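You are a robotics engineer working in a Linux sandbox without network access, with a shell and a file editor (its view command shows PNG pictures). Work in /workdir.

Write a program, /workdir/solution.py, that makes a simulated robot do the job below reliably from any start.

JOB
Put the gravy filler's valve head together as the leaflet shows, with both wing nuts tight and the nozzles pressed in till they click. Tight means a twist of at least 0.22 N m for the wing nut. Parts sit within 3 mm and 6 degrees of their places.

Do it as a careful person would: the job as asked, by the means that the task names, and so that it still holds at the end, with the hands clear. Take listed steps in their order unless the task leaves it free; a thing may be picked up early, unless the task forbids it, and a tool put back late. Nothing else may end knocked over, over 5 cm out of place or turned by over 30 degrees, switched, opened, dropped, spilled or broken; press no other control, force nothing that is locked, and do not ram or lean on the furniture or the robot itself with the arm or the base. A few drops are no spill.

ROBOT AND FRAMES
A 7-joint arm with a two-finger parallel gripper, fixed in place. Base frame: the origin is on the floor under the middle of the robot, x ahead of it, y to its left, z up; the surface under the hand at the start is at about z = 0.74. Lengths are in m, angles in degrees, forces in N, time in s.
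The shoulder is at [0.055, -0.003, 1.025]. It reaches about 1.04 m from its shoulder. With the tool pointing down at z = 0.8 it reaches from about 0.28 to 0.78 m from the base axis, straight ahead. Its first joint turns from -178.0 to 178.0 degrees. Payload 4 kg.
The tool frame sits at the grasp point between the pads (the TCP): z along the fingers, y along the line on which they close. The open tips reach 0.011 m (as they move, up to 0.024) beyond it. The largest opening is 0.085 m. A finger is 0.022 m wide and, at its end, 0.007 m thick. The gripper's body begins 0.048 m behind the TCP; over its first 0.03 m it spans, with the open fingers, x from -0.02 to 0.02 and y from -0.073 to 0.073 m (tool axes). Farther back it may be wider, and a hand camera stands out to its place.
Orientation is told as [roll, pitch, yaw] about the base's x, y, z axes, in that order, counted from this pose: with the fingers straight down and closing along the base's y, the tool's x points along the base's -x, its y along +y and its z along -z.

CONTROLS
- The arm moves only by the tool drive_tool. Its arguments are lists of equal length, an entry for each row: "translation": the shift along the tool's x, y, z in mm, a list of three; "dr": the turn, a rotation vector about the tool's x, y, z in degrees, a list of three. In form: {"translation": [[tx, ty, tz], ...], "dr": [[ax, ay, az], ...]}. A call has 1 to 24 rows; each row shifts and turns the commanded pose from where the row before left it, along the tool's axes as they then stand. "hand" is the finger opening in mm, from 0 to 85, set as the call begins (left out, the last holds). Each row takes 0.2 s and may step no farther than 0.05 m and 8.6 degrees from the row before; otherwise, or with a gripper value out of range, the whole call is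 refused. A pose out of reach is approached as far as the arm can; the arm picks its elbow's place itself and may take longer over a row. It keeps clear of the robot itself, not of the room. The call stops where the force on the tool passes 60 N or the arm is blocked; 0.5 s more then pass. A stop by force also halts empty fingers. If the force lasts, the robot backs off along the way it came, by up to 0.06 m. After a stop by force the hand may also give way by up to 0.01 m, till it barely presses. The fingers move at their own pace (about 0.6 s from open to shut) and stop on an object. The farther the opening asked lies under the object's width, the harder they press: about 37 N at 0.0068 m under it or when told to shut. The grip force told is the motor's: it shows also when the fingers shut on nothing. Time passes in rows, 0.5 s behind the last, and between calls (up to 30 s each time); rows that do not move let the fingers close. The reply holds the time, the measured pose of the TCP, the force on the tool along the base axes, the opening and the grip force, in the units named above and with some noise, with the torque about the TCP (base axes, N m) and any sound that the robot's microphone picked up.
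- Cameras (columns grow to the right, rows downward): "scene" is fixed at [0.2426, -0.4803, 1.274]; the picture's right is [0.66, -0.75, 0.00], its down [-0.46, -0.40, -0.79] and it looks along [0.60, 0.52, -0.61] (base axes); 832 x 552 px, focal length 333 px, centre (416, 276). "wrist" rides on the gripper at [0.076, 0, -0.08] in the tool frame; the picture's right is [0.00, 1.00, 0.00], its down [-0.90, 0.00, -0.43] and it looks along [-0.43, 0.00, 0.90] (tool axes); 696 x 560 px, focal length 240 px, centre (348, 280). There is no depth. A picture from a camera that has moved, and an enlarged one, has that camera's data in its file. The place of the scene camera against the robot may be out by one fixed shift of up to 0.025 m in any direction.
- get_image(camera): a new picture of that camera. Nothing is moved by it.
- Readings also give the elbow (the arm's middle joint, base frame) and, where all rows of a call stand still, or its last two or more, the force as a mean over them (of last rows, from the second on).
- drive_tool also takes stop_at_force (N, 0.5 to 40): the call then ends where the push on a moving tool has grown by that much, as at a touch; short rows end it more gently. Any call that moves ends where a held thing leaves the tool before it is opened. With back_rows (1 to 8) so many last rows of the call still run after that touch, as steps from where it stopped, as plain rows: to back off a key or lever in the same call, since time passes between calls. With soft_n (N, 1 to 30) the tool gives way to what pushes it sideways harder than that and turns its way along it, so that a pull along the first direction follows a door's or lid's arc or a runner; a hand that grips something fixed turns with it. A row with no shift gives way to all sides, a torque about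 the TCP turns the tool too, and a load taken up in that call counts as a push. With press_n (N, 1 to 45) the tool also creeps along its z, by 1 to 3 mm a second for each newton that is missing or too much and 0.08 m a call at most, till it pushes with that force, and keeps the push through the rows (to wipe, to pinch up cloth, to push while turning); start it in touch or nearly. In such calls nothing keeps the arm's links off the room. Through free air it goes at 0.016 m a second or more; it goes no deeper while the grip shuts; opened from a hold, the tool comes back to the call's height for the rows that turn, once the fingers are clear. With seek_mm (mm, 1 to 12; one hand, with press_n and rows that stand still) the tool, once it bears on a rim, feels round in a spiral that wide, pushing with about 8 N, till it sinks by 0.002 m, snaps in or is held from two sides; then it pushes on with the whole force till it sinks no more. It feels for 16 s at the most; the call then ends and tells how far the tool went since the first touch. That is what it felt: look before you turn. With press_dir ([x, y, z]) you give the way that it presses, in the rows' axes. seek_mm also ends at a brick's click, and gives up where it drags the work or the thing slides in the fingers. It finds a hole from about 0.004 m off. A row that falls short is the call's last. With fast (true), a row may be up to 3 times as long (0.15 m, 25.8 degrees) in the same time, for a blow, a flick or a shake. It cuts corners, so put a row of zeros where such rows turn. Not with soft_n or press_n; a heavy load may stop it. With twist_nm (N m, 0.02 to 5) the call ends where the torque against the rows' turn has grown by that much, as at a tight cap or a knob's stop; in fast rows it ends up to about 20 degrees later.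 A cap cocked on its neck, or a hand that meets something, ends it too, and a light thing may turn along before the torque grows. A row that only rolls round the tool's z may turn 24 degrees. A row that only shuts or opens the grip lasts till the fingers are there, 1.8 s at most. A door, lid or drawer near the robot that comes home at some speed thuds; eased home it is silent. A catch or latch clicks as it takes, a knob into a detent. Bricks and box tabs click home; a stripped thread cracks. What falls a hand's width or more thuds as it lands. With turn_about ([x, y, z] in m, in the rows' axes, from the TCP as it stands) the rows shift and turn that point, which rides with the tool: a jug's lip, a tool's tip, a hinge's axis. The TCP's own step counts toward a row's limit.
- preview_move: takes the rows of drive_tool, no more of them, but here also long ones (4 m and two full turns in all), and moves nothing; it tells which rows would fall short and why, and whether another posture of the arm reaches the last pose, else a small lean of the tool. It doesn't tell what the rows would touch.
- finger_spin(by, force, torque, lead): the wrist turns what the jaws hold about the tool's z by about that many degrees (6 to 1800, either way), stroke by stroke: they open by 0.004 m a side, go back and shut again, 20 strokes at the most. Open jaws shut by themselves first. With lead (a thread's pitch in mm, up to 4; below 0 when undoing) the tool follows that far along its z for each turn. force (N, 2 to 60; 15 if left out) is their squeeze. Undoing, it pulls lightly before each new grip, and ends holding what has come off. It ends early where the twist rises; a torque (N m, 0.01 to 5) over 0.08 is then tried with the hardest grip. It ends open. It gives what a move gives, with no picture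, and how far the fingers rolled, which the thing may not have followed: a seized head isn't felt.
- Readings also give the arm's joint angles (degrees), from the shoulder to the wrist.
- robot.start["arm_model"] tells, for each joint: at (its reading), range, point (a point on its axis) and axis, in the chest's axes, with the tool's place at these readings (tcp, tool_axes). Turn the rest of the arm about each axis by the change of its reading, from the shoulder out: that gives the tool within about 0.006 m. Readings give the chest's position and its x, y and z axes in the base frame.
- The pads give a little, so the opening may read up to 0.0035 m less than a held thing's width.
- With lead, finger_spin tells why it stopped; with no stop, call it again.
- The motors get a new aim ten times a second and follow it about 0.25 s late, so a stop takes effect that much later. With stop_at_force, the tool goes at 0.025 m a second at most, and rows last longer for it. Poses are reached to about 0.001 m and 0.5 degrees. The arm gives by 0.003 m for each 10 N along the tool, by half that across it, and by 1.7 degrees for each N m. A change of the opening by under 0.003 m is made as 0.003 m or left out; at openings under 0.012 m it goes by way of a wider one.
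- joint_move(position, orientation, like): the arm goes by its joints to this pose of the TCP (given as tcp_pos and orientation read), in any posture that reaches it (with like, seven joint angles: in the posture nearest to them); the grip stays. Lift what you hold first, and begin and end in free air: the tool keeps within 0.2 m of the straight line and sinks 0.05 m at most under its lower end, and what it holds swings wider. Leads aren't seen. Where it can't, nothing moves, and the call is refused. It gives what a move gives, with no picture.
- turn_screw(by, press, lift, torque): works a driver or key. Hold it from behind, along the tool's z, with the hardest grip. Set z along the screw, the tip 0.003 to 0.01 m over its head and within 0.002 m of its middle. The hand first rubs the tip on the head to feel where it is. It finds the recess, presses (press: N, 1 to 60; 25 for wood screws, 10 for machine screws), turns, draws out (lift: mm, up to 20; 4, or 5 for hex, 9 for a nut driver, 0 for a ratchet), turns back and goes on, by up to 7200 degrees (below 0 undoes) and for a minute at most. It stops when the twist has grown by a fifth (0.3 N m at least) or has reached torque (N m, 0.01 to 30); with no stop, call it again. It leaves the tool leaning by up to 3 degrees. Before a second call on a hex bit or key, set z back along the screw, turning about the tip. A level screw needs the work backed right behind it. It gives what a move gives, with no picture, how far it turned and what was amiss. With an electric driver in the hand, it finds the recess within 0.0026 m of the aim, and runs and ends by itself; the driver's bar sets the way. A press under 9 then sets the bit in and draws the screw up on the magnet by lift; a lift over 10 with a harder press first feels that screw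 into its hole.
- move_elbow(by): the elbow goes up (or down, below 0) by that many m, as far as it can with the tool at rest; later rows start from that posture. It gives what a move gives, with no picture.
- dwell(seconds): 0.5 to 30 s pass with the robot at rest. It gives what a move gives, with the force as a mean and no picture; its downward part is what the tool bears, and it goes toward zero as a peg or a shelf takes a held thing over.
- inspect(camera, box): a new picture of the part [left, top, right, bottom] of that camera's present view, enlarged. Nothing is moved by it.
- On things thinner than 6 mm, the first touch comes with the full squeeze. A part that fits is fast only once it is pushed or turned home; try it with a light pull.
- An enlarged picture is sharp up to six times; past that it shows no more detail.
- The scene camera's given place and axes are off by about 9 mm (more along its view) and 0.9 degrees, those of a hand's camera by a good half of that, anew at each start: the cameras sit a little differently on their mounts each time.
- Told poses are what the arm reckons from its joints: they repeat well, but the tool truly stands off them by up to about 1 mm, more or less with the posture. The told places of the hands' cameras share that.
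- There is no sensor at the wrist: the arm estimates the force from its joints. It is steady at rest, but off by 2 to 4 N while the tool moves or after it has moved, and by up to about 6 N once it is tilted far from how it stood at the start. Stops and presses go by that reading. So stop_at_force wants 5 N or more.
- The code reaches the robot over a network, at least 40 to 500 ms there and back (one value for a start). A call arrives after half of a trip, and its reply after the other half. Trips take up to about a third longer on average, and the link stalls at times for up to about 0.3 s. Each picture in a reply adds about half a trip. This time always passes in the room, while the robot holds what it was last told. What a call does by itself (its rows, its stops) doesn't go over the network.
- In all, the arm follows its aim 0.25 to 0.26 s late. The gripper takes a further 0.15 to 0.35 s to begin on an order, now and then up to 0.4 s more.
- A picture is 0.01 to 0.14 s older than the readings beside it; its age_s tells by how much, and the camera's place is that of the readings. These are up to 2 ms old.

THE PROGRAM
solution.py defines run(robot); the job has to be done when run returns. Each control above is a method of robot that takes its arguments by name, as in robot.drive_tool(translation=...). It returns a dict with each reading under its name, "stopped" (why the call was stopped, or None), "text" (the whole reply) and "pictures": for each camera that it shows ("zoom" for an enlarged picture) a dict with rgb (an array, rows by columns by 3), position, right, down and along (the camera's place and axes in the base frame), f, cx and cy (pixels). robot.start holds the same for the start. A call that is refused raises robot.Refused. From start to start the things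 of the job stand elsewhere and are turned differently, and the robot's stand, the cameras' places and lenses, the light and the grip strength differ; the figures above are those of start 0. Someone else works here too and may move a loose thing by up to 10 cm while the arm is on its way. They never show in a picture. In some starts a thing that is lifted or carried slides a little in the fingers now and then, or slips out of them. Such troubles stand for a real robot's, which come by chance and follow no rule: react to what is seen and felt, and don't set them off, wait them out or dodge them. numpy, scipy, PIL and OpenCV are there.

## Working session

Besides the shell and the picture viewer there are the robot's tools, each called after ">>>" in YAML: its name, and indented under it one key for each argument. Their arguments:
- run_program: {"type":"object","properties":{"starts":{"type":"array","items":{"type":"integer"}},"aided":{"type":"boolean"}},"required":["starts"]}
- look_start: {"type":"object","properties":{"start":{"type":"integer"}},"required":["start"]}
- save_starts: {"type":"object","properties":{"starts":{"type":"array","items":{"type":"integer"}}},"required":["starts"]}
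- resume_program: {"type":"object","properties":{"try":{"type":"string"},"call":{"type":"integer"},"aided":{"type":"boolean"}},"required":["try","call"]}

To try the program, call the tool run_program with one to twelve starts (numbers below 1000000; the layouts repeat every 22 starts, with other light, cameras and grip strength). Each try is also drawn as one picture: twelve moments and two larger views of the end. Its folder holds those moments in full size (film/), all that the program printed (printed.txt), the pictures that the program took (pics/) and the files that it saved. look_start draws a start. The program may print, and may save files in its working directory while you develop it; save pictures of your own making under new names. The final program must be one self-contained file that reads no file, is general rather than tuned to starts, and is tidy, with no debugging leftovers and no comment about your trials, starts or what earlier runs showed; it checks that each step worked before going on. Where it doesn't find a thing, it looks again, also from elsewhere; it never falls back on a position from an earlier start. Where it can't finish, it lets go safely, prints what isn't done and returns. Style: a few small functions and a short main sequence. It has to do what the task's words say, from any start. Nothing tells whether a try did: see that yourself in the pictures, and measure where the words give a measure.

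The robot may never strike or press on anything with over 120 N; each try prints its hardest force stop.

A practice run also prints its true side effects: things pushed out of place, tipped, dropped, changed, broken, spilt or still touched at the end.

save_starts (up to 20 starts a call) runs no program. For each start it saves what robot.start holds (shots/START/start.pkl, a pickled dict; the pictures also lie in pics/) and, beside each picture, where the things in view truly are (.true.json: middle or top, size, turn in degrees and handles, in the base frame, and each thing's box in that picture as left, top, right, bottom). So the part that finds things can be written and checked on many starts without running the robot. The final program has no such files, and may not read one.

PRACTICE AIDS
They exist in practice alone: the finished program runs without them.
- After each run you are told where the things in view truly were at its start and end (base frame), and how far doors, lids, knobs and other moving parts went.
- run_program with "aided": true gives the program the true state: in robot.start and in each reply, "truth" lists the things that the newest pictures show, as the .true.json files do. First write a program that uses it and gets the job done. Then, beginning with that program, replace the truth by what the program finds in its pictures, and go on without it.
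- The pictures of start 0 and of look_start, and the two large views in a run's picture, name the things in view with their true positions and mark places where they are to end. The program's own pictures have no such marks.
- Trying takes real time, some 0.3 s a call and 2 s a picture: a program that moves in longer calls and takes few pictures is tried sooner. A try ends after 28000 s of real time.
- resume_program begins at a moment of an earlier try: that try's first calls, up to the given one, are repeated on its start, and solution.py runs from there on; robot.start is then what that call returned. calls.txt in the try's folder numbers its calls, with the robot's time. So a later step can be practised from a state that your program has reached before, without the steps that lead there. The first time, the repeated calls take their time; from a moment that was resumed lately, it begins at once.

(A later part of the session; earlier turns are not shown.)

```bash
cd /workdir && wc -l src/*.py dev/*.py && cat src/10_geometry.py src/50_arm.py src/52_hand.py
```

```text
    85 src/10_geometry.py
   143 src/20_shapes.py
    31 src/25_parts.py
   121 src/30_vision.py
    49 src/35_search.py
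   220 src/40_things.py
   107 src/50_arm.py
    75 src/52_hand.py
    70 src/60_body.py
   124 src/65_bench.py
   163 src/70_plan.py
   135 src/80_moves.py
     7 src/90_main.py
    49 dev/ba0.py
    36 dev/ba1.py
    65 dev/base.py
    14 dev/lay.py
    57 dev/live.py
    19 dev/meas.py
    22 dev/meas2.py
    46 dev/meas3.py
    24 dev/meas4.py
    20 dev/meas5.py
    38 dev/mech0.py
    24 dev/mkfurn.py
    14 dev/mont.py
    16 dev/rec.py
    12 dev/t_body.py
    17 dev/t_cal.py
    23 dev/t_close.py
    15 dev/t_clut.py
    24 dev/t_design.py
    16 dev/t_find.py
    26 dev/t_furn.py
    15 dev/t_ik.py
    18 dev/t_leaf.py
    16 dev/t_miss.py
    31 dev/t_plan.py
    28 dev/t_scan.py
    20 dev/t_top.py
    50 dev/util.py
  2085 total
import functools
import itertools
import operator
from dataclasses import dataclass, field

import cv2
import numpy as np
from scipy import fft, ndimage
from scipy.optimize import least_squares
from scipy.spatial.transform import Rotation

X, Y, Z = np.eye(3)


# ---------------------------------------------------------------- geometry

def unit(v):
    return v / np.maximum(np.linalg.norm(v, axis=-1, keepdims=True), 1e-9)


def turn(axis, degrees):
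    """Rotation matrix about an axis; an array of angles gives a stack of them."""
    K, t = np.cross(np.eye(3), axis), np.radians(degrees)[..., None, None]
    return np.eye(3) + np.sin(t) * K + (1 - np.cos(t)) * (K @ K)


def pose(R=np.eye(3), p=(0, 0, 0)):
    """4x4 pose from a rotation and a position; stacks of either give a stack."""
    R, p = np.asarray(R, float), np.asarray(p, float)
    T = np.zeros(np.broadcast_shapes(R.shape[:-2], p.shape[:-1]) + (4, 4))
    T[..., :3, :3], T[..., :3, 3], T[..., 3, 3] = R, p, 1
    return T


def apply(T, points):
    points = np.asarray(points, float)
    return points @ np.swapaxes(T[..., :3, :3], -1, -2) + (T[..., None, :3, 3] if T.ndim > 2 else T[:3, 3])


def shifted(T, by):
    return pose(p=by) @ T


def raised(T, by):
    return shifted(T, by * Z)


def angle(a, b):
    return np.degrees(np.arccos(np.clip(np.sum(unit(a) * unit(b), -1), -1, 1)))


def heading(v):
    return np.degrees(np.arctan2(v[..., 1], v[..., 0]))


def polar(radius, degrees, z=0.0):
    return turn(Z, degrees) @ (radius * X) + z * Z


def gap(a, b):
    """Distance between the origins of two poses."""
    return np.linalg.norm(a[..., :3, 3] - b[..., :3, 3], axis=-1)


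def apart(A, B):
    """How far two poses differ: mm, with a degree counted as one."""
    return gap(A, B) + np.degrees(np.linalg.norm(A[..., :3, :3] - B[..., :3, :3], axis=(-1, -2))) / 2 ** 0.5


def blend(A, B, share):
    """The pose, or poses, this share of the way from A to B."""
    rotation = np.multiply.outer(share, Rotation.from_matrix(A[:3, :3].T @ B[:3, :3]).as_rotvec())
    return pose(A[:3, :3] @ Rotation.from_rotvec(rotation).as_matrix(),
                A[:3, 3] + np.multiply.outer(share, B[:3, 3] - A[:3, 3]))


def between(A, B, stride=45.0, swing=8.0):
    """Poses on the straight way from A to B, in steps of at most `stride` mm and `swing` degrees."""
    degrees = np.degrees(Rotation.from_matrix(A[:3, :3].T @ B[:3, :3]).magnitude())
    n = int(np.ceil(max(gap(A, B) / stride, degrees / swing, 1)))
    return list(blend(A, B, np.arange(1, n + 1) / n))


inv = np.linalg.inv
first = operator.itemgetter(0)


# ---------------------------------------------------------------- the arm

SHOULDER = np.array([60.0, 0.0, 1025.0])
UPPER_ARM, FOREARM, WRIST = 420.8, 314.3, 309.5
TABLE, CARRY = 740.0, 930.0   # heights of the table, roughly, and of the tool on its way
DOWN = np.diag([-1.0, 1.0, -1.0])
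# The joints' working ranges: inside their limits, and away from the straight elbow and wrist.
JOINT_RANGE = np.array([(-165, 165), (-20, 110), (-1, 1), (10, 140), (-140, 140), (11, 111), (-165, 165)], float)


def posture(T):
    """Joint angles for tool poses, with the elbow straight up."""
    R = T[..., :3, :3]
    wrist = T[..., :3, 3] - WRIST * R[..., 2] - SHOULDER
    far = np.linalg.norm(wrist, axis=-1)
    bend, lift = (np.degrees(np.arccos(np.clip(c, -1, 1))) for c in (
        (far ** 2 - UPPER_ARM ** 2 - FOREARM ** 2) / (2 * UPPER_ARM * FOREARM),
        (far ** 2 + UPPER_ARM ** 2 - FOREARM ** 2) / (2 * UPPER_ARM * far)))
    swing, lean = heading(wrist), angle(wrist, Z) - lift
    M = np.swapaxes(turn(Z, swing) @ turn(Y, lean + bend), -1, -2) @ R
    return np.stack([swing, lean, 0 * far, bend, -heading(M[..., 2]), angle(M[..., 2], Z),
                     heading(M[..., 2, :])], -1)


def tool_pose(q):
    """The tool poses for joint angles with the elbow straight up."""
    upper = turn(Z, q[..., 0]) @ turn(Y, q[..., 1])
    fore = upper @ turn(Y, q[..., 3])
    R = fore @ turn(Z, -q[..., 4]) @ turn(Y, q[..., 5]) @ turn(Z, 180 - q[..., 6])
    return pose(R, SHOULDER + UPPER_ARM * upper[..., 2] + FOREARM * fore[..., 2] + WRIST * R[..., 2])


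def slack(T):
    """Degrees left to the nearest end of a joint's working range."""
    q = posture(T)
    return np.delete(np.minimum(q - JOINT_RANGE[:, 0], JOINT_RANGE[:, 1] - q), 2, axis=-1).min(-1)


def hand_pose(yaw, tilt, p=(0, 0, 0)):
    """The tool pointing down with its camera toward `yaw`, then tilted so that the camera rises."""
    return pose(turn(Z, np.add(yaw, 180)) @ turn(Y, tilt) @ DOWN, p)


class Arm:
    """The arm and gripper. `T` is the measured pose of the tool and `aim` the commanded one."""

    def __init__(self, robot):
        self.robot = robot
        self.note(robot.start)
        self.aim = self.T

    def note(self, reply):
        R = Rotation.from_euler("xyz", reply["orientation"], degrees=True).as_matrix() @ DOWN
        self.T, self.width, self.reply = pose(R, 1000 * np.array(reply["tcp_pos"])), 1000 * reply["width"], reply
        return reply["stopped"]

    def follow(self, way, **options):
        """Drive through these poses, a row for each; gives the reason for a stop, if there was one."""
        for i in range(0, len(way), 24):
            poses = np.array([self.aim, *way[i:i + 24]])
            rows = inv(poses[:-1]) @ poses[1:]
            turns = Rotation.from_matrix(rows[:, :3, :3]).as_rotvec(degrees=True)
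            self.aim = poses[-1]
            stop = self.note(self.robot.drive_tool(translation=rows[:, :3, 3].tolist(), dr=turns.tolist(), **options))
            if stop:
                passed = np.array([T for A, B in zip(poses, poses[1:]) for T in between(A, B, 0.2, 0.2)])
                self.aim = passed[apart(passed, self.T).argmin()]
            if apart(self.aim, self.T) > 5 or "press_n" in options:
                self.aim = self.T
            if stop:
                return stop

    def go(self, *poses, stride=45.0, **options):
        way = [self.aim]
        for T in poses:
            way += between(way[-1], T, stride)
        return self.follow(way[1:], **options)

    def ease(self, T, stride=5.0, force=8):
        """Go straight toward T until something is touched, allowing for how far the arm stands off its aim."""
        return self.go(shifted(T, self.aim[:3, 3] - self.T[:3, 3]), stride=stride, stop_at_force=force)

    def grip(self, width):
        self.go(self.aim, hand=float(np.clip(width, 0, 85)))

    def jump(self, T):
        """Go by the joints into the usual posture for this pose."""
        angles = Rotation.from_matrix(T[:3, :3] @ DOWN).as_euler("xyz", degrees=True)
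        self.note(self.robot.joint_move(position=(T[:3, 3] / 1000).tolist(), orientation=angles.tolist(),
                                        like=posture(T).tolist()))
        self.aim = T

    def travel(self, T, **options):
        """Rise to the carrying height, cross along the joints' own way and come down to T."""
        A, B = aloft(self.aim), aloft(T)
        steps = 2 + int(np.abs(posture(A) - posture(B)).max() / 20)
        stop = self.go(*aloft(tool_pose(np.linspace(posture(A), posture(B), steps)[:-1])), B, **options)
        if not stop and apart(self.T, B) > 5:
            self.jump(B)
        self.aim = blend(self.aim, self.T, 0.2)
        return stop or (self.go(T) if gap(B, T) > 0.1 else None)


def aloft(T):
    return shifted(T, np.maximum(CARRY - T[..., 2, 3:], 0) * Z)


# ---------------------------------------------------------------- the hand and its camera

# Boxes in the tool's frame, as (x, y, z) ranges.
PALM = [((-19, 19), (-38, 38), (-100, -48)), ((-19, 19), (-72, 72), (-100, -58))]
FITTINGS = [((58, 86), (-13, 13), (-100, -77)), ((66, 96), (-13, 13), (-114, -88)), ((-53, 60), (-18, 18), (-120, -86)),
            ((-53, -30), (-18, 18), (-115, -75)), ((33, 78), (-46, 46), (-156, -132)),
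            ((-40, 40), (-40, 40), (-130, -85)), ((-46, 46), (-46, 46), (-260, -130))]


def fingertip(width):
    """How far beyond the tool's origin the fingers end at this opening."""
    return np.interp(width, [0, 20, 40, 60, 85], [24, 23.8, 22.3, 18.7, 11])


def fingers(width, stroke=0.0):
    """Boxes for the pads, their backs and the knuckles, as each finger opens from this width by `stroke`."""
    y, z = width / 2, fingertip(width)
    return [((-x, x), (side * (y + near), side * (y + far + stroke)), (z - back, z - front))
            for x, near, far, back, front in ((11, 0, 7.5, 38, 0), (9, 7.5, 13, 42, 5), (18, 0, 30, 65, 40))
            for side in (-1, 1)]


class Camera:
    """The wrist camera. `error` is its true pose in the frame of the told one."""

    def __init__(self, arm):
        self.arm, self.error = arm, np.eye(4)
        self.whole = View(arm.robot.start["pictures"]["wrist"])
        self.mount, self.count = inv(arm.T) @ self.whole.told, 1

    def over(self, point, distance, yaw, tilt, ray):
        """The tool pose that sees a point along `ray` (tool frame), from this distance."""
        T = hand_pose(yaw, tilt)
        return shifted(T, point - apply(T, self.mount[:3, 3] + distance * unit(ray)))

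    def shoot(self, point, zoom):
        """An enlarged picture around a point, once the arm is still, with the hand masked out."""
        self.arm.note(self.arm.robot.dwell(seconds=0.8))
        self.whole.camera = self.arm.T @ self.mount @ self.error
        size = np.array(self.whole.rgb.shape[1::-1])
        half = size / zoom / 2
        middle = np.clip(self.whole.project(point), half, size - half)
        reply = self.arm.robot.inspect(camera="wrist", box=np.r_[middle - half, middle + half].tolist())
        view = self.view(reply["pictures"]["zoom"], self.arm.width)
        self.count += 1
        self.mount = blend(self.mount, inv(self.arm.T) @ view.told, 1 / self.count)
        return view

    def view(self, picture, width):
        view = View(picture, self.error)
        view.tool = view.told @ inv(self.mount)
        for box in fingers(width + 1) + PALM:
            corners = view.project(apply(view.tool, list(itertools.product(*box))))
            cv2.fillConvexPoly(view.free, cv2.convexHull(np.int32(corners)), 0)
        return view

    def calibrate(self, fits, body):
        """Find the mount's error and the body's pose, from views paired with its pose in their own frames."""
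        seen = [(view.told, apply(fit, P), P) for view, fit in fits
                for P in [BODY.points[view.sees(apply(view.camera @ fit, BODY.points))][::8]]]

        def unpack(x):
            return motion(np.r_[x[:3], np.radians(x[3:6])], np.zeros(3)), pose(turn(Z, x[6]), x[7:])

        def misses(x):
            error, T = unpack(x)
            pairs = [(apply(inv(told @ error) @ T, P), Q) for told, Q, P in seen]
            return np.concatenate([600 * (A[:, :2] / A[:, 2:] - B[:, :2] / B[:, 2:]).ravel() for A, B in pairs]
                                  + [x[:6] / [8, 8, 8, 0.6, 0.6, 0.6]])

        start = np.r_[np.zeros(6), heading(body[:3, 0]), body[:3, 3]]
        self.error, body = unpack(least_squares(misses, start, loss="soft_l1").x)
        return body
```

```bash
cd /workdir && cat src/70_plan.py src/80_moves.py src/90_main.py
```

```text
# ---------------------------------------------------------------- choosing grips

# From roomy to tight: the gap beside the part for each finger, the gap kept to other things, and the cost.
FITS = [(6, 5, 0.0), (4, 3, 0.5), (3, 2, 1.2), (2, 1, 2.5)]


@dataclass(eq=False)
class Grip:
    """The tool's pose in a part's frame."""
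    G: np.ndarray
    kind: Kind
    waist: Waist
    weakness: float = 0.0


@dataclass(eq=False)
class Stop:
    """One end of a move: the part's pose, the fingers' opening, and what speaks against it."""
    T: np.ndarray = None
    opening: float = 0.0
    cost: float = np.inf


@functools.cache
def grips(kind):
    """The grips that put enough of the pads on a waist of the part, and none on a wider place."""
    found = []
    for waist in kind.waists:
        T, tip, half = pose(waist.R, waist.middle), fingertip(waist.width), waist.length / 2
        line, cloud = np.outer(np.arange(0.25 - half, half, 0.5), Z), apply(inv(T), kind.shape.cloud)
        wider = cloud[np.abs(np.abs(cloud[:, 1]) - waist.width / 2 - 8) < 7]
        limit = 0 if kind.round and waist.rough else 90 if kind.reversible else 135 if kind.leans else 45
        for pitch, roll, aside, depth in itertools.product(
                np.arange(-limit, limit + 1, 7.5), (0, 180)[:1 + waist.rough], (0, -3.5, 3.5, -7, 7, -8.5, 8.5),
                np.arange(4 - half, 14, max(1.5, half / 5))):
            G = pose(turn(Y, pitch) @ DOWN @ turn(Z, roll)) @ pose(p=(aside, 0, depth - tip))
            on_pad, fouls = (np.minimum(11 - np.abs(P[:, 0]), tip - P[:, 2])
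                             for P in (apply(inv(G), line), apply(inv(G), wider)))
            covered = 0.5 * np.clip(on_pad / 3, 0, 1).sum()
            if covered > 3.4 and np.all(fouls < -1.5):
                found.append(Grip(T @ G, kind, waist, waist.weakness + 6 / min(covered, 16) + abs(aside) / 20))
    return found


def box_points(boxes, step):
    """Points all over some boxes."""
    grids = [np.stack(np.meshgrid(*(np.linspace(a, b, 2 + int(abs(b - a) / step)) for a, b in box)), -1) for box in boxes]
    return np.concatenate([grid[~ndimage.binary_erosion(np.ones(grid.shape[:3]))] for grid in grids])


@functools.cache
def hand_points(width, stroke):
    """Points all over the hand, as each finger opens from this width by `stroke`; and on the open pads alone."""
    boxes = fingers(width, stroke)
    return (np.concatenate([box_points(boxes[:4], 4), box_points(boxes[4:] + PALM + FITTINGS, 10)]),
            box_points(fingers(width + 2 * stroke)[:4], 3))


def way_out(T):
    """The most nearly upward direction that runs along the pads."""
    return unit(Z - T[..., :3, 1] * T[..., 2, 1:2])


def strain(tools):
    """How awkward these tool poses are; infinite where the arm can't take them."""
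    tilt, cant = np.degrees([np.arccos(np.clip(-tools[..., 2, 2], -1, 1)), np.arcsin(np.clip(tools[..., 2, 1], -1, 1))])
    left, down = np.zeros(tilt.shape), (tilt < 66) & (np.abs(cant) < 47)
    left[down] = slack(tools[down])
    return np.where(left > 0, (tilt / 60) ** 2 + (cant / 25) ** 2 + np.clip(1 - left / 15, 0, 1), np.inf)


def repeats(tools, failures):
    """A cost for tool poses that are like those of tries that failed."""
    return sum(np.clip(2 - apart(tools, T) / 25, 0, 2) for T in failures if gap(tools, T).min() < 50)


def clear(grip, T, stroke, relief):
    """Whether the hand gets to and from a part at T without touching it or anything else."""
    tool, (hand, pads) = T @ grip.G, hand_points(grip.waist.width, stroke)
    out, hand = way_out(tool), apply(tool, hand)
    if any(relief.headroom(hand + far * out) < 2 for far in (0, 12, 28, 50)):
        return False
    swept = apply(grip.G, pads) + np.arange(0, 30, 4)[:, None, None] * (out @ T[:3, :3])
    return not grip.kind.shape.holds(swept, -1).any()


def roomiest(grip, poses, costs, reliefs, limit=99):
    """Of these poses of the part, the best for the grip that leaves the hand clear and costs under `limit`."""
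    best = Stop()
    for (stroke, _, cost), relief in zip(FITS, reliefs):
        for i in np.argsort(costs):
            if costs[i] + cost >= min(best.cost, limit):
                break
            if clear(grip, poses[i], stroke, relief):
                best = Stop(poses[i], grip.waist.width + 2 * stroke, costs[i] + cost)
    return best


def targets(bench, part, places):
    """The poses that a part may be put in, and the cost of each: in a place, or on a free spot to be taken anew."""
    kind, spot = part.kind, bench.free_spot(part)
    turns = [pose(turn(Z, yaw)) for yaw in (range(0, 180, 30) if kind is NUTS else [0])]
    options = [(T @ R, 0) for T in places for R in turns]
    if kind is not COVERS:
        aside = pose(turn(Z, heading(spot) + 90), spot)
        options += [(aside @ R @ kind.postures(0)[0], 2.5) for R in turns]
        options += [(aside @ pose(turn(Z, yaw)) @ kind.postures(90)[0], 5) for yaw in (-120, -90, -60, 60, 90, 120)]
    poses, costs = zip(*((T, cost) for option, cost in options for T in kind.alike(option)))
    return np.array(poses), np.array(costs)


def plan(part, poses, costs, reliefs, failures):
    """The best way to take a part to one of the poses, unlike the tries that failed: (grip, start, end), or None."""
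    choices, sources = grips(part.kind), part.kind.alike(part.T)
    G = np.array([grip.G for grip in choices])[:, None]
    picks = strain(sources @ G) + np.array([[grip.weakness] for grip in choices])
    picks += repeats(sources @ G, failures)
    usable = np.flatnonzero(picks.min(1) < np.inf)
    puts = strain(poses @ G[usable]) + costs
    puts[np.ix_([choices[i].waist.rough for i in usable], costs == 0)] = np.inf
    best, limit = None, 99
    for n in np.argsort(picks[usable].min(1) + puts.min(1)):
        grip = choices[usable[n]]
        start = roomiest(grip, sources, picks[usable[n]], reliefs, limit - puts[n].min())
        end = roomiest(grip, poses, puts[n], reliefs, limit - start.cost)
        if end.cost < np.inf:
            best, limit = (grip, start, end), start.cost + end.cost
    return best


def drag_shifts(bench, part):
    """Level shifts that are open to a hemmed-in or distant part, the most freeing first."""
    relief, cloud = bench.relief(0, [part]), part.cloud[::5]
    room = ndimage.distance_transform_edt(relief.map < cloud[:, 2].min() + 3)

    def overlap(shift):
        return np.sum(cloud[:, 2] < relief.height(cloud + shift) - 2)

    def gain(shift):
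        return min(room[relief.cells(cloud + shift)].min(), 30) - 0.5 * max(np.hypot(*(part.p + shift)[:2]), 650)

    return sorted((shift for far in (40, 20) for shift in polar(far, np.arange(0, 360, 15))
                   if all(overlap(share * shift) <= overlap(0) + 2 for share in (0.15, 0.3, 0.6, 1))), key=gain)[::-1]


def drag_plan(bench, part):
    """A pose with the shut fingers on top of the part, and a shift to draw it by; or None."""
    own, relief, hand = Relief(bench.table, [part], 0), bench.relief(2, [part]), hand_points(0, 0)[0]
    tools = np.array([hand_pose(heading(part.p) + yaw, tilt) @ pose(p=(x, y, -fingertip(0)))
                      for yaw in range(-135, 136, 15) for tilt in range(-30, 51, 10)
                      for x in range(-12, 13, 4) for y in (-8, -4, 0, 4, 8)])
    tools = shifted(tools, np.r_[part.p[:2], part.cloud[:, 2].max()])
    costs = strain(tools) + spacing(apply(tools, [fingertip(0) * Z])[:, 0], part.p) / 8 + repeats(tools, bench.failures)
    for shift in drag_shifts(bench, part)[:6]:
        for T in tools[np.argsort(costs)[:np.sum(costs < np.inf)]]:
            points = apply(T, hand)
            gaps = points[:, 2] - own.height(points)
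            T, points, touch = raised(T, -gaps.min()), points - gaps.min() * Z, points[gaps < gaps.min() + 1]
            if (own.height(touch).min() > bench.table + 6 and min(slack(T), slack(shifted(T, shift))) > 0
                    and all(relief.headroom(points + share * shift) > 2 for share in (0, 0.3, 0.6, 1))):
                return T, shift


# ---------------------------------------------------------------- handling parts

HOVER = 50.0   # how far from a grip or a place the hand waits and looks


def close_up(camera, T, shape):
    """A picture filled by a part at T, from where the hand is."""
    far = gap(camera.arm.T @ camera.mount, T)
    return camera.shoot(T[:3, 3], np.clip(far / (1.2 * shape.radius + 18), 1, 6))


def take(bench, grip, start):
    """Pick up the part that was seen at the start of a move; gives its pose in the tool's frame, or None."""
    arm, kind = bench.arm, grip.kind
    out = way_out(start.T @ grip.G)
    if arm.travel(shifted(start.T @ grip.G, HOVER * out), hand=start.opening):
        return None
    view = close_up(bench.camera, start.T, kind.shape)
    T = refine([view], kind.shape, start.T, (2, 1.3, 0.9, 0.6), (10, 10, 60, 1e5, 1e5, 1e4))
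    if agreement(view, kind.shape, T) < 0.25:
        return None
    tool = T @ grip.G
    if not (arm.ease(shifted(tool, 12 * out)) or arm.ease(tool, 3)) or gap(arm.T, tool) < 2:
        hold = shifted(inv(grip.G), (inv(arm.T) @ tool)[:3, 3] * (1, 0, 1))
        arm.grip(grip.waist.width - 9)
        if abs(arm.width - grip.waist.width) < 2.5 and not arm.go(shifted(arm.aim, HOVER * out), stride=5, stop_at_force=20):
            return hold
    arm.grip(start.opening)
    arm.go(shifted(tool, HOVER * out))


def in_hand(camera, kind, hold):
    """The held part's pose in the tool's frame as the camera shows it, or None."""
    view = close_up(camera, camera.arm.T @ hold, kind.shape)

    def fit(x, z, pitch):
        guess = view.tool @ pose(turn(Y, pitch) @ hold[:3, :3], hold[:3, 3] + (x, 0, z))
        T = refine([view], kind.shape, guess, firm=(1, 3, 1, 1e6, 100, 1e6), axes=view.tool[:3, :3])
        return agreement(view, kind.shape, T), T

    score, T = fit(0, 0, 0)
    if score < 0.45:
        score, T = max((fit(*slide) for slide in itertools.product((0, -5, 5), (0, -4, 4, 8), (0, -15, 15))), key=first)
    seen = inv(view.tool) @ T
    seen[1, 3] = hold[1, 3]
    return None if score < 0.3 else seen if apart(seen, hold) > 4 else blend(hold, seen, 0.5)


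def let_go(arm, opening):
    """Stop pressing, open the fingers and rise."""
    arm.go(arm.T)
    arm.grip(opening)
    arm.go(raised(arm.aim, HOVER), stride=15)


def set_down(bench, hold, end):
    """Lower the held part onto the table at the end of a move, and let go of it."""
    arm, tool = bench.arm, end.T @ inv(hold)
    if not arm.travel(raised(tool, HOVER)):
        arm.ease(raised(tool, 8)) or arm.ease(raised(tool, -3), 1.5, 5)
    let_go(arm, end.opening)


def insert(bench, kind, hold, end):
    """Slide the held part down into its place, feeling for it if it catches; tells whether it got there."""
    arm, tool = bench.arm, end.T @ inv(hold)

    def short():
        return arm.T[2, 3] - tool[2, 3]

    arm.ease(raised(tool, kind.entry + 5)) or arm.ease(raised(tool, -1.5), 1.5, 6)
    if 1.5 < short() < kind.entry + 3:
        arm.go(arm.aim, press_n=10, seek_mm=4, press_dir=(-Z @ arm.T[:3, :3]).tolist())
    return short() < 1.5


def in_place(bench, kind, T):
    """Whether the camera, from where the hand is, shows such a part at T."""
    view = close_up(bench.camera, T, kind.shape)
    seen = refine([view], kind.shape, T, (1.3, 0.9, 0.6), (1, 1, 5, 1e3, 1e3, 100))
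    return agreement(view, kind.shape, seen) > 0.25 and gap(seen, T) < 3


def drag(bench, part):
    """Draw a part out into the open with the shut fingers on top of it."""
    arm, way = bench.arm, drag_plan(bench, part)
    bench.failures.append(way[0] if way else part.T)
    if way and not arm.travel(raised(way[0], HOVER), hand=0):
        arm.ease(raised(way[0], 8)) or arm.ease(raised(way[0], -2.5), 1.5, 9)
        arm.go(shifted(arm.aim, way[1]), stride=4, stop_at_force=25)
        arm.go(raised(arm.aim, HOVER), stride=15)
        part.T = shifted(part.T, 0.7 * way[1])


def advance(bench, kind, places):
    """Bring one part of this kind into one of the places, or a step nearer to it; gives the place that it filled."""
    arm, part = bench.arm, bench.find(kind)
    poses, costs = targets(bench, part, places)
    reliefs = [bench.relief(margin, [part]) for _, margin, _ in FITS]
    move = plan(part, poses, costs, reliefs, bench.failures)
    if move is None:
        return drag(bench, part)
    grip, start, end = move
    hold = take(bench, grip, start)
    if hold is None:
        bench.failures.append(start.T @ grip.G)
        return None
    place = next((T for T in places if gap(T, end.T) < 1), None)
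    if place is not None and not arm.travel(raised(end.T @ inv(hold), HOVER)):
        seen = in_hand(bench.camera, kind, hold)
        if seen is not None and insert(bench, kind, seen, end):
            let_go(arm, end.opening)
            part.T = end.T
            if in_place(bench, kind, end.T):
                bench.loose.remove(part)
                bench.fitted.append(part)
                return place
            return None
        end = roomiest(grip, poses[costs > 0], (strain(poses @ grip.G) + costs)[costs > 0], reliefs)
    if abs(arm.width - grip.waist.width) < 4:
        set_down(bench, hold, end)
    part.T = arm.T @ hold if abs(arm.width - end.opening) > 2 else end.T


def fit(bench, kind, xs, height):
    """Bring a part of this kind into each of its places."""
    places = [bench.body.T @ pose(p=(x, 0, height)) for x in xs]
    for _ in range(8 + 6 * len(xs)):
        filled = advance(bench, kind, places)
        places = [T for T in places if T is not filled]
        if not places:
            return
    raise Trouble(f"a {kind.name} won't go into its place")


# ---------------------------------------------------------------- the job

# The leaflet's steps: the kind of part, its places along the body, and the height at which its middle comes to rest.
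STEPS = [(SEATS, POCKETS, 41), (POPPETS, POCKETS, 57), (SPRINGS, POCKETS, 74.6), (TUBES, POCKETS, 64.5),
         (COVERS, [0], 95), (NUTS, STUDS, 121), (NOZZLES, POCKETS, 113)]
```

```bash
cd /workdir && cat src/20_shapes.py src/25_parts.py src/30_vision.py src/35_search.py
```

```text
# ---------------------------------------------------------------- shapes

SPACING = 2.0   # between samples along an edge


def along_edge(a, b):
    """Evenly spaced points on a straight edge, and its direction at each."""
    a, b = np.asarray(a, float), np.asarray(b, float)
    n = max(1, round(np.linalg.norm(b - a) / SPACING))
    return a + np.outer((np.arange(n) + 0.5) / n, b - a), np.tile(unit(b - a), (n, 1))


def ring(radius, z, x=0.0):
    t = np.linspace(0, 2 * np.pi, max(12, round(2 * np.pi * radius / SPACING)), endpoint=False)
    return np.c_[x + radius * np.cos(t), radius * np.sin(t), z + 0 * t], np.c_[-np.sin(t), np.cos(t), 0 * t]


def polygon(corners):
    return [along_edge(a, b) for a, b in zip(corners, np.roll(corners, -1, axis=0))]


class Lathe:
    """A turned solid about an upright axis at x; its profiles are (radius, z), bottom to top."""

    def __init__(self, outside, bore=(), x=0.0):
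        self.outside, self.bore, self.x = np.array(outside, float), np.array(bore, float), x
        self.edges = [ring(r, z, x) for r, z in [*outside, *bore]]

    def holds(self, P, skin=0.15):
        r, z = np.hypot(P[..., 0] - self.x, P[..., 1]), P[..., 2]
        radius, height = self.outside.T
        inside = (z > height[0] + skin) & (z < height[-1] - skin) & (r < np.interp(z, height, radius) - skin)
        if len(self.bore):
            inside &= r > np.interp(z, self.bore[:, 1], self.bore[:, 0]) + skin
        return inside

    def limbs(self, eyes):
        """The side outlines as each eye sees them: points, directions and whether they exist."""
        eyes = eyes - self.x * X
        far, facing = np.hypot(eyes[:, :1], eyes[:, 1:2]) + 1e-6, np.arctan2(eyes[:, 1:2], eyes[:, :1])
        for (r0, z0), (r1, z1) in zip(self.outside, self.outside[1:]):
            if z1 - z0 < SPACING:
                continue
            r, z = along_edge((r0, z0), (r1, z1))[0].T
            slope = (r1 - r0) / (z1 - z0)
            cosine = (r0 + slope * (eyes[:, 2:] - z0)) / far
            for side in (-1, 1):
                t = facing + side * np.arccos(np.clip(cosine, -1, 1)) + 0 * r
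                yield (np.stack([self.x + r * np.cos(t), r * np.sin(t), z + 0 * t], -1),
                       unit(np.stack([slope * np.cos(t), slope * np.sin(t), 1 + 0 * t], -1)),
                       np.abs(cosine + 0 * r) < 1)


class Slab:
    """A convex (x, z) outline, given anticlockwise, from -half to half in y."""

    def __init__(self, outline, half):
        self.outline, self.half = np.array(outline, float), half
        self.edges = [e for y in (-half, half) for e in polygon(np.insert(self.outline, 1, y, axis=1))]

    def holds(self, P, skin=0.15):
        inside = np.abs(P[..., 1]) < self.half - skin
        for a, (dx, dz) in zip(self.outline, unit(np.roll(self.outline, -1, axis=0) - self.outline)):
            inside &= dx * (P[..., 2] - a[1]) - dz * (P[..., 0] - a[0]) > skin
        return inside

    def limbs(self, eyes):
        return ()


class Block:
    """A box, from its ranges along x, y and z."""

    def __init__(self, x, y, z):
        self.low, self.high = np.sort([x, y, z], axis=1).T
        self.edges = [e for h in z for e in polygon([(x[i], y[j], h) for i, j in ((0, 0), (1, 0), (1, 1), (0, 1))])]

    def holds(self, P, skin=0.15):
        return ((P > self.low + skin) & (P < self.high - skin)).all(-1)

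    def limbs(self, eyes):
        return ()


def skin_points(solid, spacing):
    """Points all over a solid's surface."""
    corners = np.concatenate([points for points, _ in solid.edges])
    axes = [np.linspace(a, b, 2 + int((b - a) / spacing)) for a, b in zip(corners.min(0), corners.max(0))]
    grid = np.stack(np.meshgrid(*axes), -1)
    inside = solid.holds(grid, -0.3)
    return np.float32(grid[inside & ~ndimage.binary_erosion(inside)])


class Shape:
    """Solids less hollows, with further edges marked; `clear` is how much of a hidden edge shows through."""

    def __init__(self, solids=(), hollows=(), marks=(), clear=0.0):
        self.solids, self.hollows, self.clear = solids, hollows, clear
        edges = [e for solid in (*solids, *hollows) for e in solid.edges] + list(marks)
        self.points, self.directions = (np.concatenate(part) for part in zip(*edges))
        self.radius = np.linalg.norm(self.points, axis=1).max()

    def cloud(self):
        return np.concatenate([skin_points(solid, 1.0 if self.radius < 50 else 1.6) for solid in self.solids])

    def holds(self, P, skin=0.15):
        inside = np.zeros(P.shape[:-1], bool)
        for solid in self.solids:
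            inside |= solid.holds(P, skin)
        for hollow in self.hollows:
            inside &= ~hollow.holds(P, -skin)
        return inside

    def outline(self, poses, eye):
        """For a stack of poses: the edge points, their directions and how well the eye sees each."""
        eyes = apply(inv(poses), eye[None])[:, 0]
        shape = (len(poses),) + self.points.shape
        sets = [(np.broadcast_to(self.points, shape), np.broadcast_to(self.directions, shape), np.ones(shape[:2], bool))]
        sets += [limb for solid in self.solids for limb in solid.limbs(eyes)]
        P, D, real = (np.concatenate(part, axis=1) for part in zip(*sets))
        ray = unit(eyes[:, None] - P)
        steps = np.float32([0.7, 1.7, 3.5, 6.5, 11, 17, 25])[:, None, None, None]
        hidden = self.holds(np.float32(P) + steps * np.float32(ray)).any(axis=0)
        shows = real * np.where(hidden, self.clear, 1.0) * np.linalg.norm(np.cross(D, ray), axis=-1)
        side = unit(np.cross(eyes, [0.6, 0.7, 0.4]))
        across = ray @ np.stack([side, np.cross(eyes, side) / np.linalg.norm(eyes, axis=1)[:, None]], -1)
        shows /= np.maximum(crowding(across * np.linalg.norm(eyes, axis=1)[:, None, None] / SPACING, shows), 1)
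        return apply(poses, P), D @ np.swapaxes(poses[:, :3, :3], 1, 2), shows


def crowding(xy, weights):
    """For stacks of points, the sum of the weights in the unit square that each lies in."""
    keys = np.floor(xy) @ (1, 1e4) + 1e8 * np.arange(len(xy))[:, None]
    square = np.unique(keys.ravel(), return_inverse=True)[1]
    return np.bincount(square, weights.ravel())[square].reshape(weights.shape)


def mirrored(half):
    """A profile that is the same at both ends, from its upper half."""
    return [(r, -z) for r, z in reversed(half)] + half


# ---------------------------------------------------------------- the valve head

POCKETS, STUDS = (-56.0, 0.0, 56.0), (-106.0, 106.0)   # along the body
WING = [(9, -9.7), (18.7, -4.5), (21, 7.5), (20.3, 10.7), (17.3, 12.3), (14, 12), (11.8, 10), (8.3, 2)]

BODY = Shape([Block((-122, 122), (-32, 32), (4, 40)), *(Lathe([(4, 40), (4, 112.4), (3, 113.4)], x=x) for x in STUDS)],
             [Lathe([(15.35, 30), (15.35, 38.8), (16.8, 40)], x=x) for x in POCKETS],
             [ring(7.26, 30.2, x) for x in POCKETS])
SEAT = Shape([Lathe(mirrored([(15, 10.2), (14.4, 11)]), mirrored([(5.3, 9.7), (6.5, 11)]))])
POPPET = Shape([Lathe(mirrored([(12, 4.1), (11, 5), (5, 5), (5, 17), (3, 19)]))])
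SPRING = Shape([Lathe(mirrored([(8.6, 12.4)]), mirrored([(6.4, 12.4)]))])
TUBE = Shape([Lathe(mirrored([(20, 24.5)]), mirrored([(15.7, 23.3), (16.9, 24.5)]))], clear=0.4)
COVER = Shape([Block((-122, 122), (-24, 24), (-6, 6))],
              [Lathe(mirrored([(r, 5), (r + 1, 6)]), x=x) for r, xs in ((8, POCKETS), (4.6, STUDS)) for x in xs])
NUT = Shape([Lathe([(9.5, -12.5), (9, 1.5)], [(5.4, -12.5), (4.2, -11.3), (4.2, 0.7), (5, 1.5)]),
             Slab(WING, 2.4), Slab([(-x, z) for x, z in reversed(WING)], 2.4)])
NOZZLE = Shape([Lathe([(6.6, -22), (8, -20.5), (8, -12), (12.5, -12), (12.5, 2), (11.4, 3), (5.75, 22)],
                      [(4, -22), (4, 22)])])

# What else stands on the bench. The body's flange, feet and port only count as obstacles.
MOUNTING = Shape([Block((-122, 122), (-40, 40), (0, 4)), Block((-12, 12), (32, 47), (0, 33)),
                  Block((-17, 17), (47, 50), (0, 38)),
                  *(Block((122 * i, 145 * i), (15 * j, 38 * j), (0, 6)) for i in (-1, 1) for j in (-1, 1))])
BOARDS = [Shape([Block((-110, 110), (-115, 115), (0, 18))], [Lathe([(r, 0), (r, 18)], x=x) for x in (-68, 0, 68)])
          for r in (6, 9)]
REST = Shape([Block((-85, -73), (-30, 30), (0, 12)), Block((73, 85), (-30, 30), (0, 12)),
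              Block((-73, 73), (-7.5, 7.5), (0, 4))])
LEAFLET = Shape([Block((-210, 210), (0, 300), (-3, 0))])
LEAFLET_ROOM = Shape([Block((-218, 218), (-3, 305), (2, 4))])


# ---------------------------------------------------------------- pictures

class View:
    """A picture, with its camera's true pose: the told pose times the mount's error."""

    def __init__(self, picture, error=np.eye(4)):
        axes = np.column_stack([picture[k] for k in ("right", "down", "along")])
        self.told = pose(Rotation.from_matrix(axes).as_matrix(), 1000 * np.asarray(picture["position"]))
        self.camera = self.told @ error
        self.f, self.centre = picture["f"], np.array([picture["cx"], picture["cy"]]) - 0.5
        self.rgb = np.asarray(picture["rgb"], np.uint8)
        self.log = np.log(np.float32(self.rgb) + 20)
        self.free = np.zeros(self.rgb.shape[:2], np.float32)
        self.free[3:-3, 3:-3] = 1
        self.slopes = {}

    @property
    def eye(self):
        return self.camera[:3, 3]

    def project(self, P):
        q = (P - self.eye) @ self.camera[:3, :3]
        return self.centre + self.f * q[..., :2] / np.maximum(q[..., 2:], 1.0)

    def scale(self, P):
        """Pixels per mm at these points."""
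        return self.f / np.maximum((P - self.eye) @ self.camera[:3, 2], 1.0)

    def sees(self, P):
        return sample(self.free, self.project(P)) > 0.99

    def soft(self, blur):
        return cv2.GaussianBlur(self.log, (0, 0), blur)

    def gradient(self, blur):
        """Colour slopes along the picture's two axes, and how large the grain makes them."""
        if blur not in self.slopes:
            gx, gy = sharp_slopes(self.soft(blur), round(4 * blur))
            self.slopes[blur] = gx, gy, np.percentile(np.sqrt((gx ** 2 + gy ** 2).sum(2))[::4, ::4], 40) + 0.001
        return self.slopes[blur]


def sharp_slopes(image, stride):
    """An image's slopes along its two axes, less the broad ones that soft shadows make."""
    slopes = [cv2.Sobel(image, -1, *order, scale=1 / 8) for order in ((1, 0), (0, 1))]
    broad = [cv2.medianBlur(g[stride // 2::stride, stride // 2::stride], 5) for g in slopes]
    return [g - cv2.resize(b, g.shape[1::-1]) for g, b in zip(slopes, broad)]


def sample(image, uv):
    uv = np.float32(np.clip(uv, -9, 9999))
    flat = uv.reshape(-1, uv.shape[-2] if uv.ndim > 2 else 1, 2)
    return cv2.remap(image, flat, None, cv2.INTER_LINEAR).reshape(uv.shape[:-1] + image.shape[2:])


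def match_edges(view, shape, T, reach):
    """Pair the model's edge points with the picture's edges up to `reach` off.

    Gives the points, the way in which each must move to cross its edge, how far, and two weights:
    how well the point should show, and how clear an edge was found."""
    P, D, shows = (a[0] for a in shape.outline(T[None], view.eye))
    P, D, shows = P[shows > 0.03], D[shows > 0.03], shows[shows > 0.03]
    across = unit(np.cross(D, P - view.eye))
    uv = view.project(P)
    normal = unit(view.project(P + 0.1 * D) - uv) @ [[0, 1], [-1, 0]]
    rate = np.sum((view.project(P + 0.1 * across) - uv) * normal, 1) / 0.1
    reach = max(reach, 1.5 / np.median(np.abs(rate)))
    gx, gy, grain = view.gradient(1.0 if reach * np.median(np.abs(rate)) < 9 else 2.0)
    offsets = np.linspace(-reach, reach, 25)
    line = uv[:, None] + (rate[:, None] * offsets)[..., None] * normal[:, None]
    gx, gy, (nx, ny) = sample(gx, line), sample(gy, line), normal.T[:, :, None, None]
    strength = np.linalg.norm(gx * nx + gy * ny, axis=2) - np.linalg.norm(gy * nx - gx * ny, axis=2)
    before, here, after = strength[:, :-2], strength[:, 1:-1], strength[:, 2:]
    clear = np.where((here > before) & (here >= after) & (here > 0), here ** 2 / (here ** 2 + (2.5 * grain) ** 2), 0)
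    best = np.arange(len(P)), np.argmax(clear * np.abs(here) ** 0.3 * np.exp(-1.5 * (offsets[1:-1] / reach) ** 2), 1)
    finer = 0.5 * (before - after)[best] / np.minimum((before - 2 * here + after)[best], -1e-9)
    return P, across, offsets[1:-1][best[1]] + np.clip(finer, -1, 1) * reach / 12, shows, clear[best] * view.sees(P)


def motion(step, about):
    """The rigid motion for a small shift and rotation vector about a point."""
    R = Rotation.from_rotvec(step[3:]).as_matrix()
    return pose(R, about - R @ about + step[:3])


def robust_step(J, misses, weights, spread, stiffness, strain):
    """Least-squares step that discounts outliers and is pulled toward -strain by `stiffness`."""
    step = np.zeros(J.shape[1])
    for _ in range(4):
        w = weights / (1 + ((misses - J @ step) / spread) ** 2)
        step = np.linalg.solve(J.T @ (w[:, None] * J) + stiffness, J.T @ (w * misses) - stiffness @ strain)
    return step


# How firmly a fit is held back along and about x, y and z.
FREE = (0.01, 0.01, 0.03, 5, 5, 5)
LEVEL = (0.01, 0.01, 0.01, 1e7, 1e7, 5)
RESTING = (0.01, 0.01, 30, 300, 300, 5)
SLIDING = (0.01, 0.01, 1e4, 1e7, 1e7, 5)


def refine(views, shape, T, reaches=(3, 2, 1.3, 0.9, 0.6, 0.6), firm=FREE, axes=np.eye(3)):
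    """Fit a pose to the edges in the views; `firm` holds it back along and about `axes`."""
    frame = np.kron(np.eye(2), axes)
    stiffness, start = frame @ np.diag(firm) @ frame.T, T
    for reach in reaches:
        P, across, misses, shows, clear = map(np.concatenate, zip(*(match_edges(v, shape, T, reach) for v in views)))
        strain = np.r_[T[:3, 3] - start[:3, 3], Rotation.from_matrix(T[:3, :3] @ start[:3, :3].T).as_rotvec()]
        J = np.c_[across, np.cross(P - T[:3, 3], across)]
        T = motion(robust_step(J, misses, shows * clear, reach / 3, stiffness, strain), T[:3, 3]) @ T
    return T


def agreement(view, shape, T, unseen=0.0):
    """The share of the model's edges that the picture shows; those out of sight count against it by `unseen`."""
    P, _, misses, shows, clear = match_edges(view, shape, T, 0.8)
    spread = max(0.35, 0.7 / view.scale(T[:3, 3]))
    found = np.sum(shows * clear * np.exp(-0.5 * (misses / spread) ** 2))
    return float(found / (np.sum(shows * np.where(view.sees(P), 1, unseen)) + 1e-6))


class EdgeMap:
    """A view's edges laid on a level plane, as complex numbers: clearness at twice the edge's angle."""

    def __init__(self, view, centre, half, cell):
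        self.view, self.centre, self.cell, self.half = view, np.array(centre, float), cell, round(half / cell)
        steps = (np.arange(4 * self.half) - 2 * self.half - 0.5) * cell / 2
        uv = view.project(np.float32(self.centre + steps[:, None, None] * Y + steps[:, None] * X))
        blur = max(0.7, 0.3 * cell * view.scale(self.centre))
        self.flat = sample(view.soft(round(blur, 1)), uv)
        gx, gy = sharp_slopes(self.flat, 4)
        tensor, free = np.sum((gy - 1j * gx) ** 2, axis=2), sample(view.free, uv) > 0.99
        grain = np.percentile(np.abs(tensor[free]), 40) + 1.5e-6 if free.any() else 1.0
        edges = (free * tensor / (np.abs(tensor) + 12 * grain)).reshape(2 * self.half, 2, -1, 2).mean((1, 3))
        self.field = np.complex64(ndimage.gaussian_filter(edges, 0.6))

    def cells(self, P):
        """Where the rays through these points meet the plane, as column + 1j * row."""
        eye = self.view.eye
        Q = (eye + (P - eye) * (self.centre[2] - eye[2]) / (P[..., 2:] - eye[2]) - self.centre) / self.cell
        return Q[..., 0] + 1j * Q[..., 1] + self.half * (1 + 1j)

    def search(self, shape, poses, reach, count=1):
        """Slide the poses level by up to `reach`; gives the places where an outline fits best, as (score, pose)."""
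        P, D, shows = shape.outline(poses, self.view.eye)
        at = self.cells(P)
        way = self.cells(P + 0.01 * D) - at
        weights = shows * np.exp(2j * np.angle(way)) / shows.sum(1, keepdims=True)
        at = np.stack([np.rint(at.imag), np.rint(at.real)]).astype(int)
        n, low, high = round(reach / self.cell), at.min((1, 2)), at.max((1, 2))
        size = [fft.next_fast_len(s) for s in high - low + 2 * n + 1]
        rows, columns = (np.clip(np.arange(s) + a - n, 0, 2 * self.half - 1) for s, a in zip(size, low))
        spectrum = fft.fft2(self.field[rows[:, None], columns])
        fits = np.zeros((len(poses), 2 * n + 1, 2 * n + 1), np.float32)
        for i in range(len(poses)):
            template = np.zeros(size, np.complex64)
            np.add.at(template, (at[0, i] - low[0], at[1, i] - low[1]), weights[i])
            fits[i] = fft.ifft2(spectrum * fft.fft2(template).conj()).real[:2 * n + 1, :2 * n + 1]
        best = fits.max(0)
        peaks = np.argwhere(best == ndimage.maximum_filter(best, 7))
        stride = self.cell * (self.view.eye[2] - poses[0, 2, 3]) / (self.view.eye[2] - self.centre[2])
        return [(best[j, i], shifted(poses[fits[:, j, i].argmax()], stride * np.array([i - n, j - n, 0])))
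                for j, i in peaks[np.argsort(-best[tuple(peaks.T)])[:count]]]


def spun(T, step, span=360):
    """The pose turned about the upright through its origin, in steps."""
    return pose(turn(Z, np.arange(0, span, step)) @ T[:3, :3], T[:3, 3])
```

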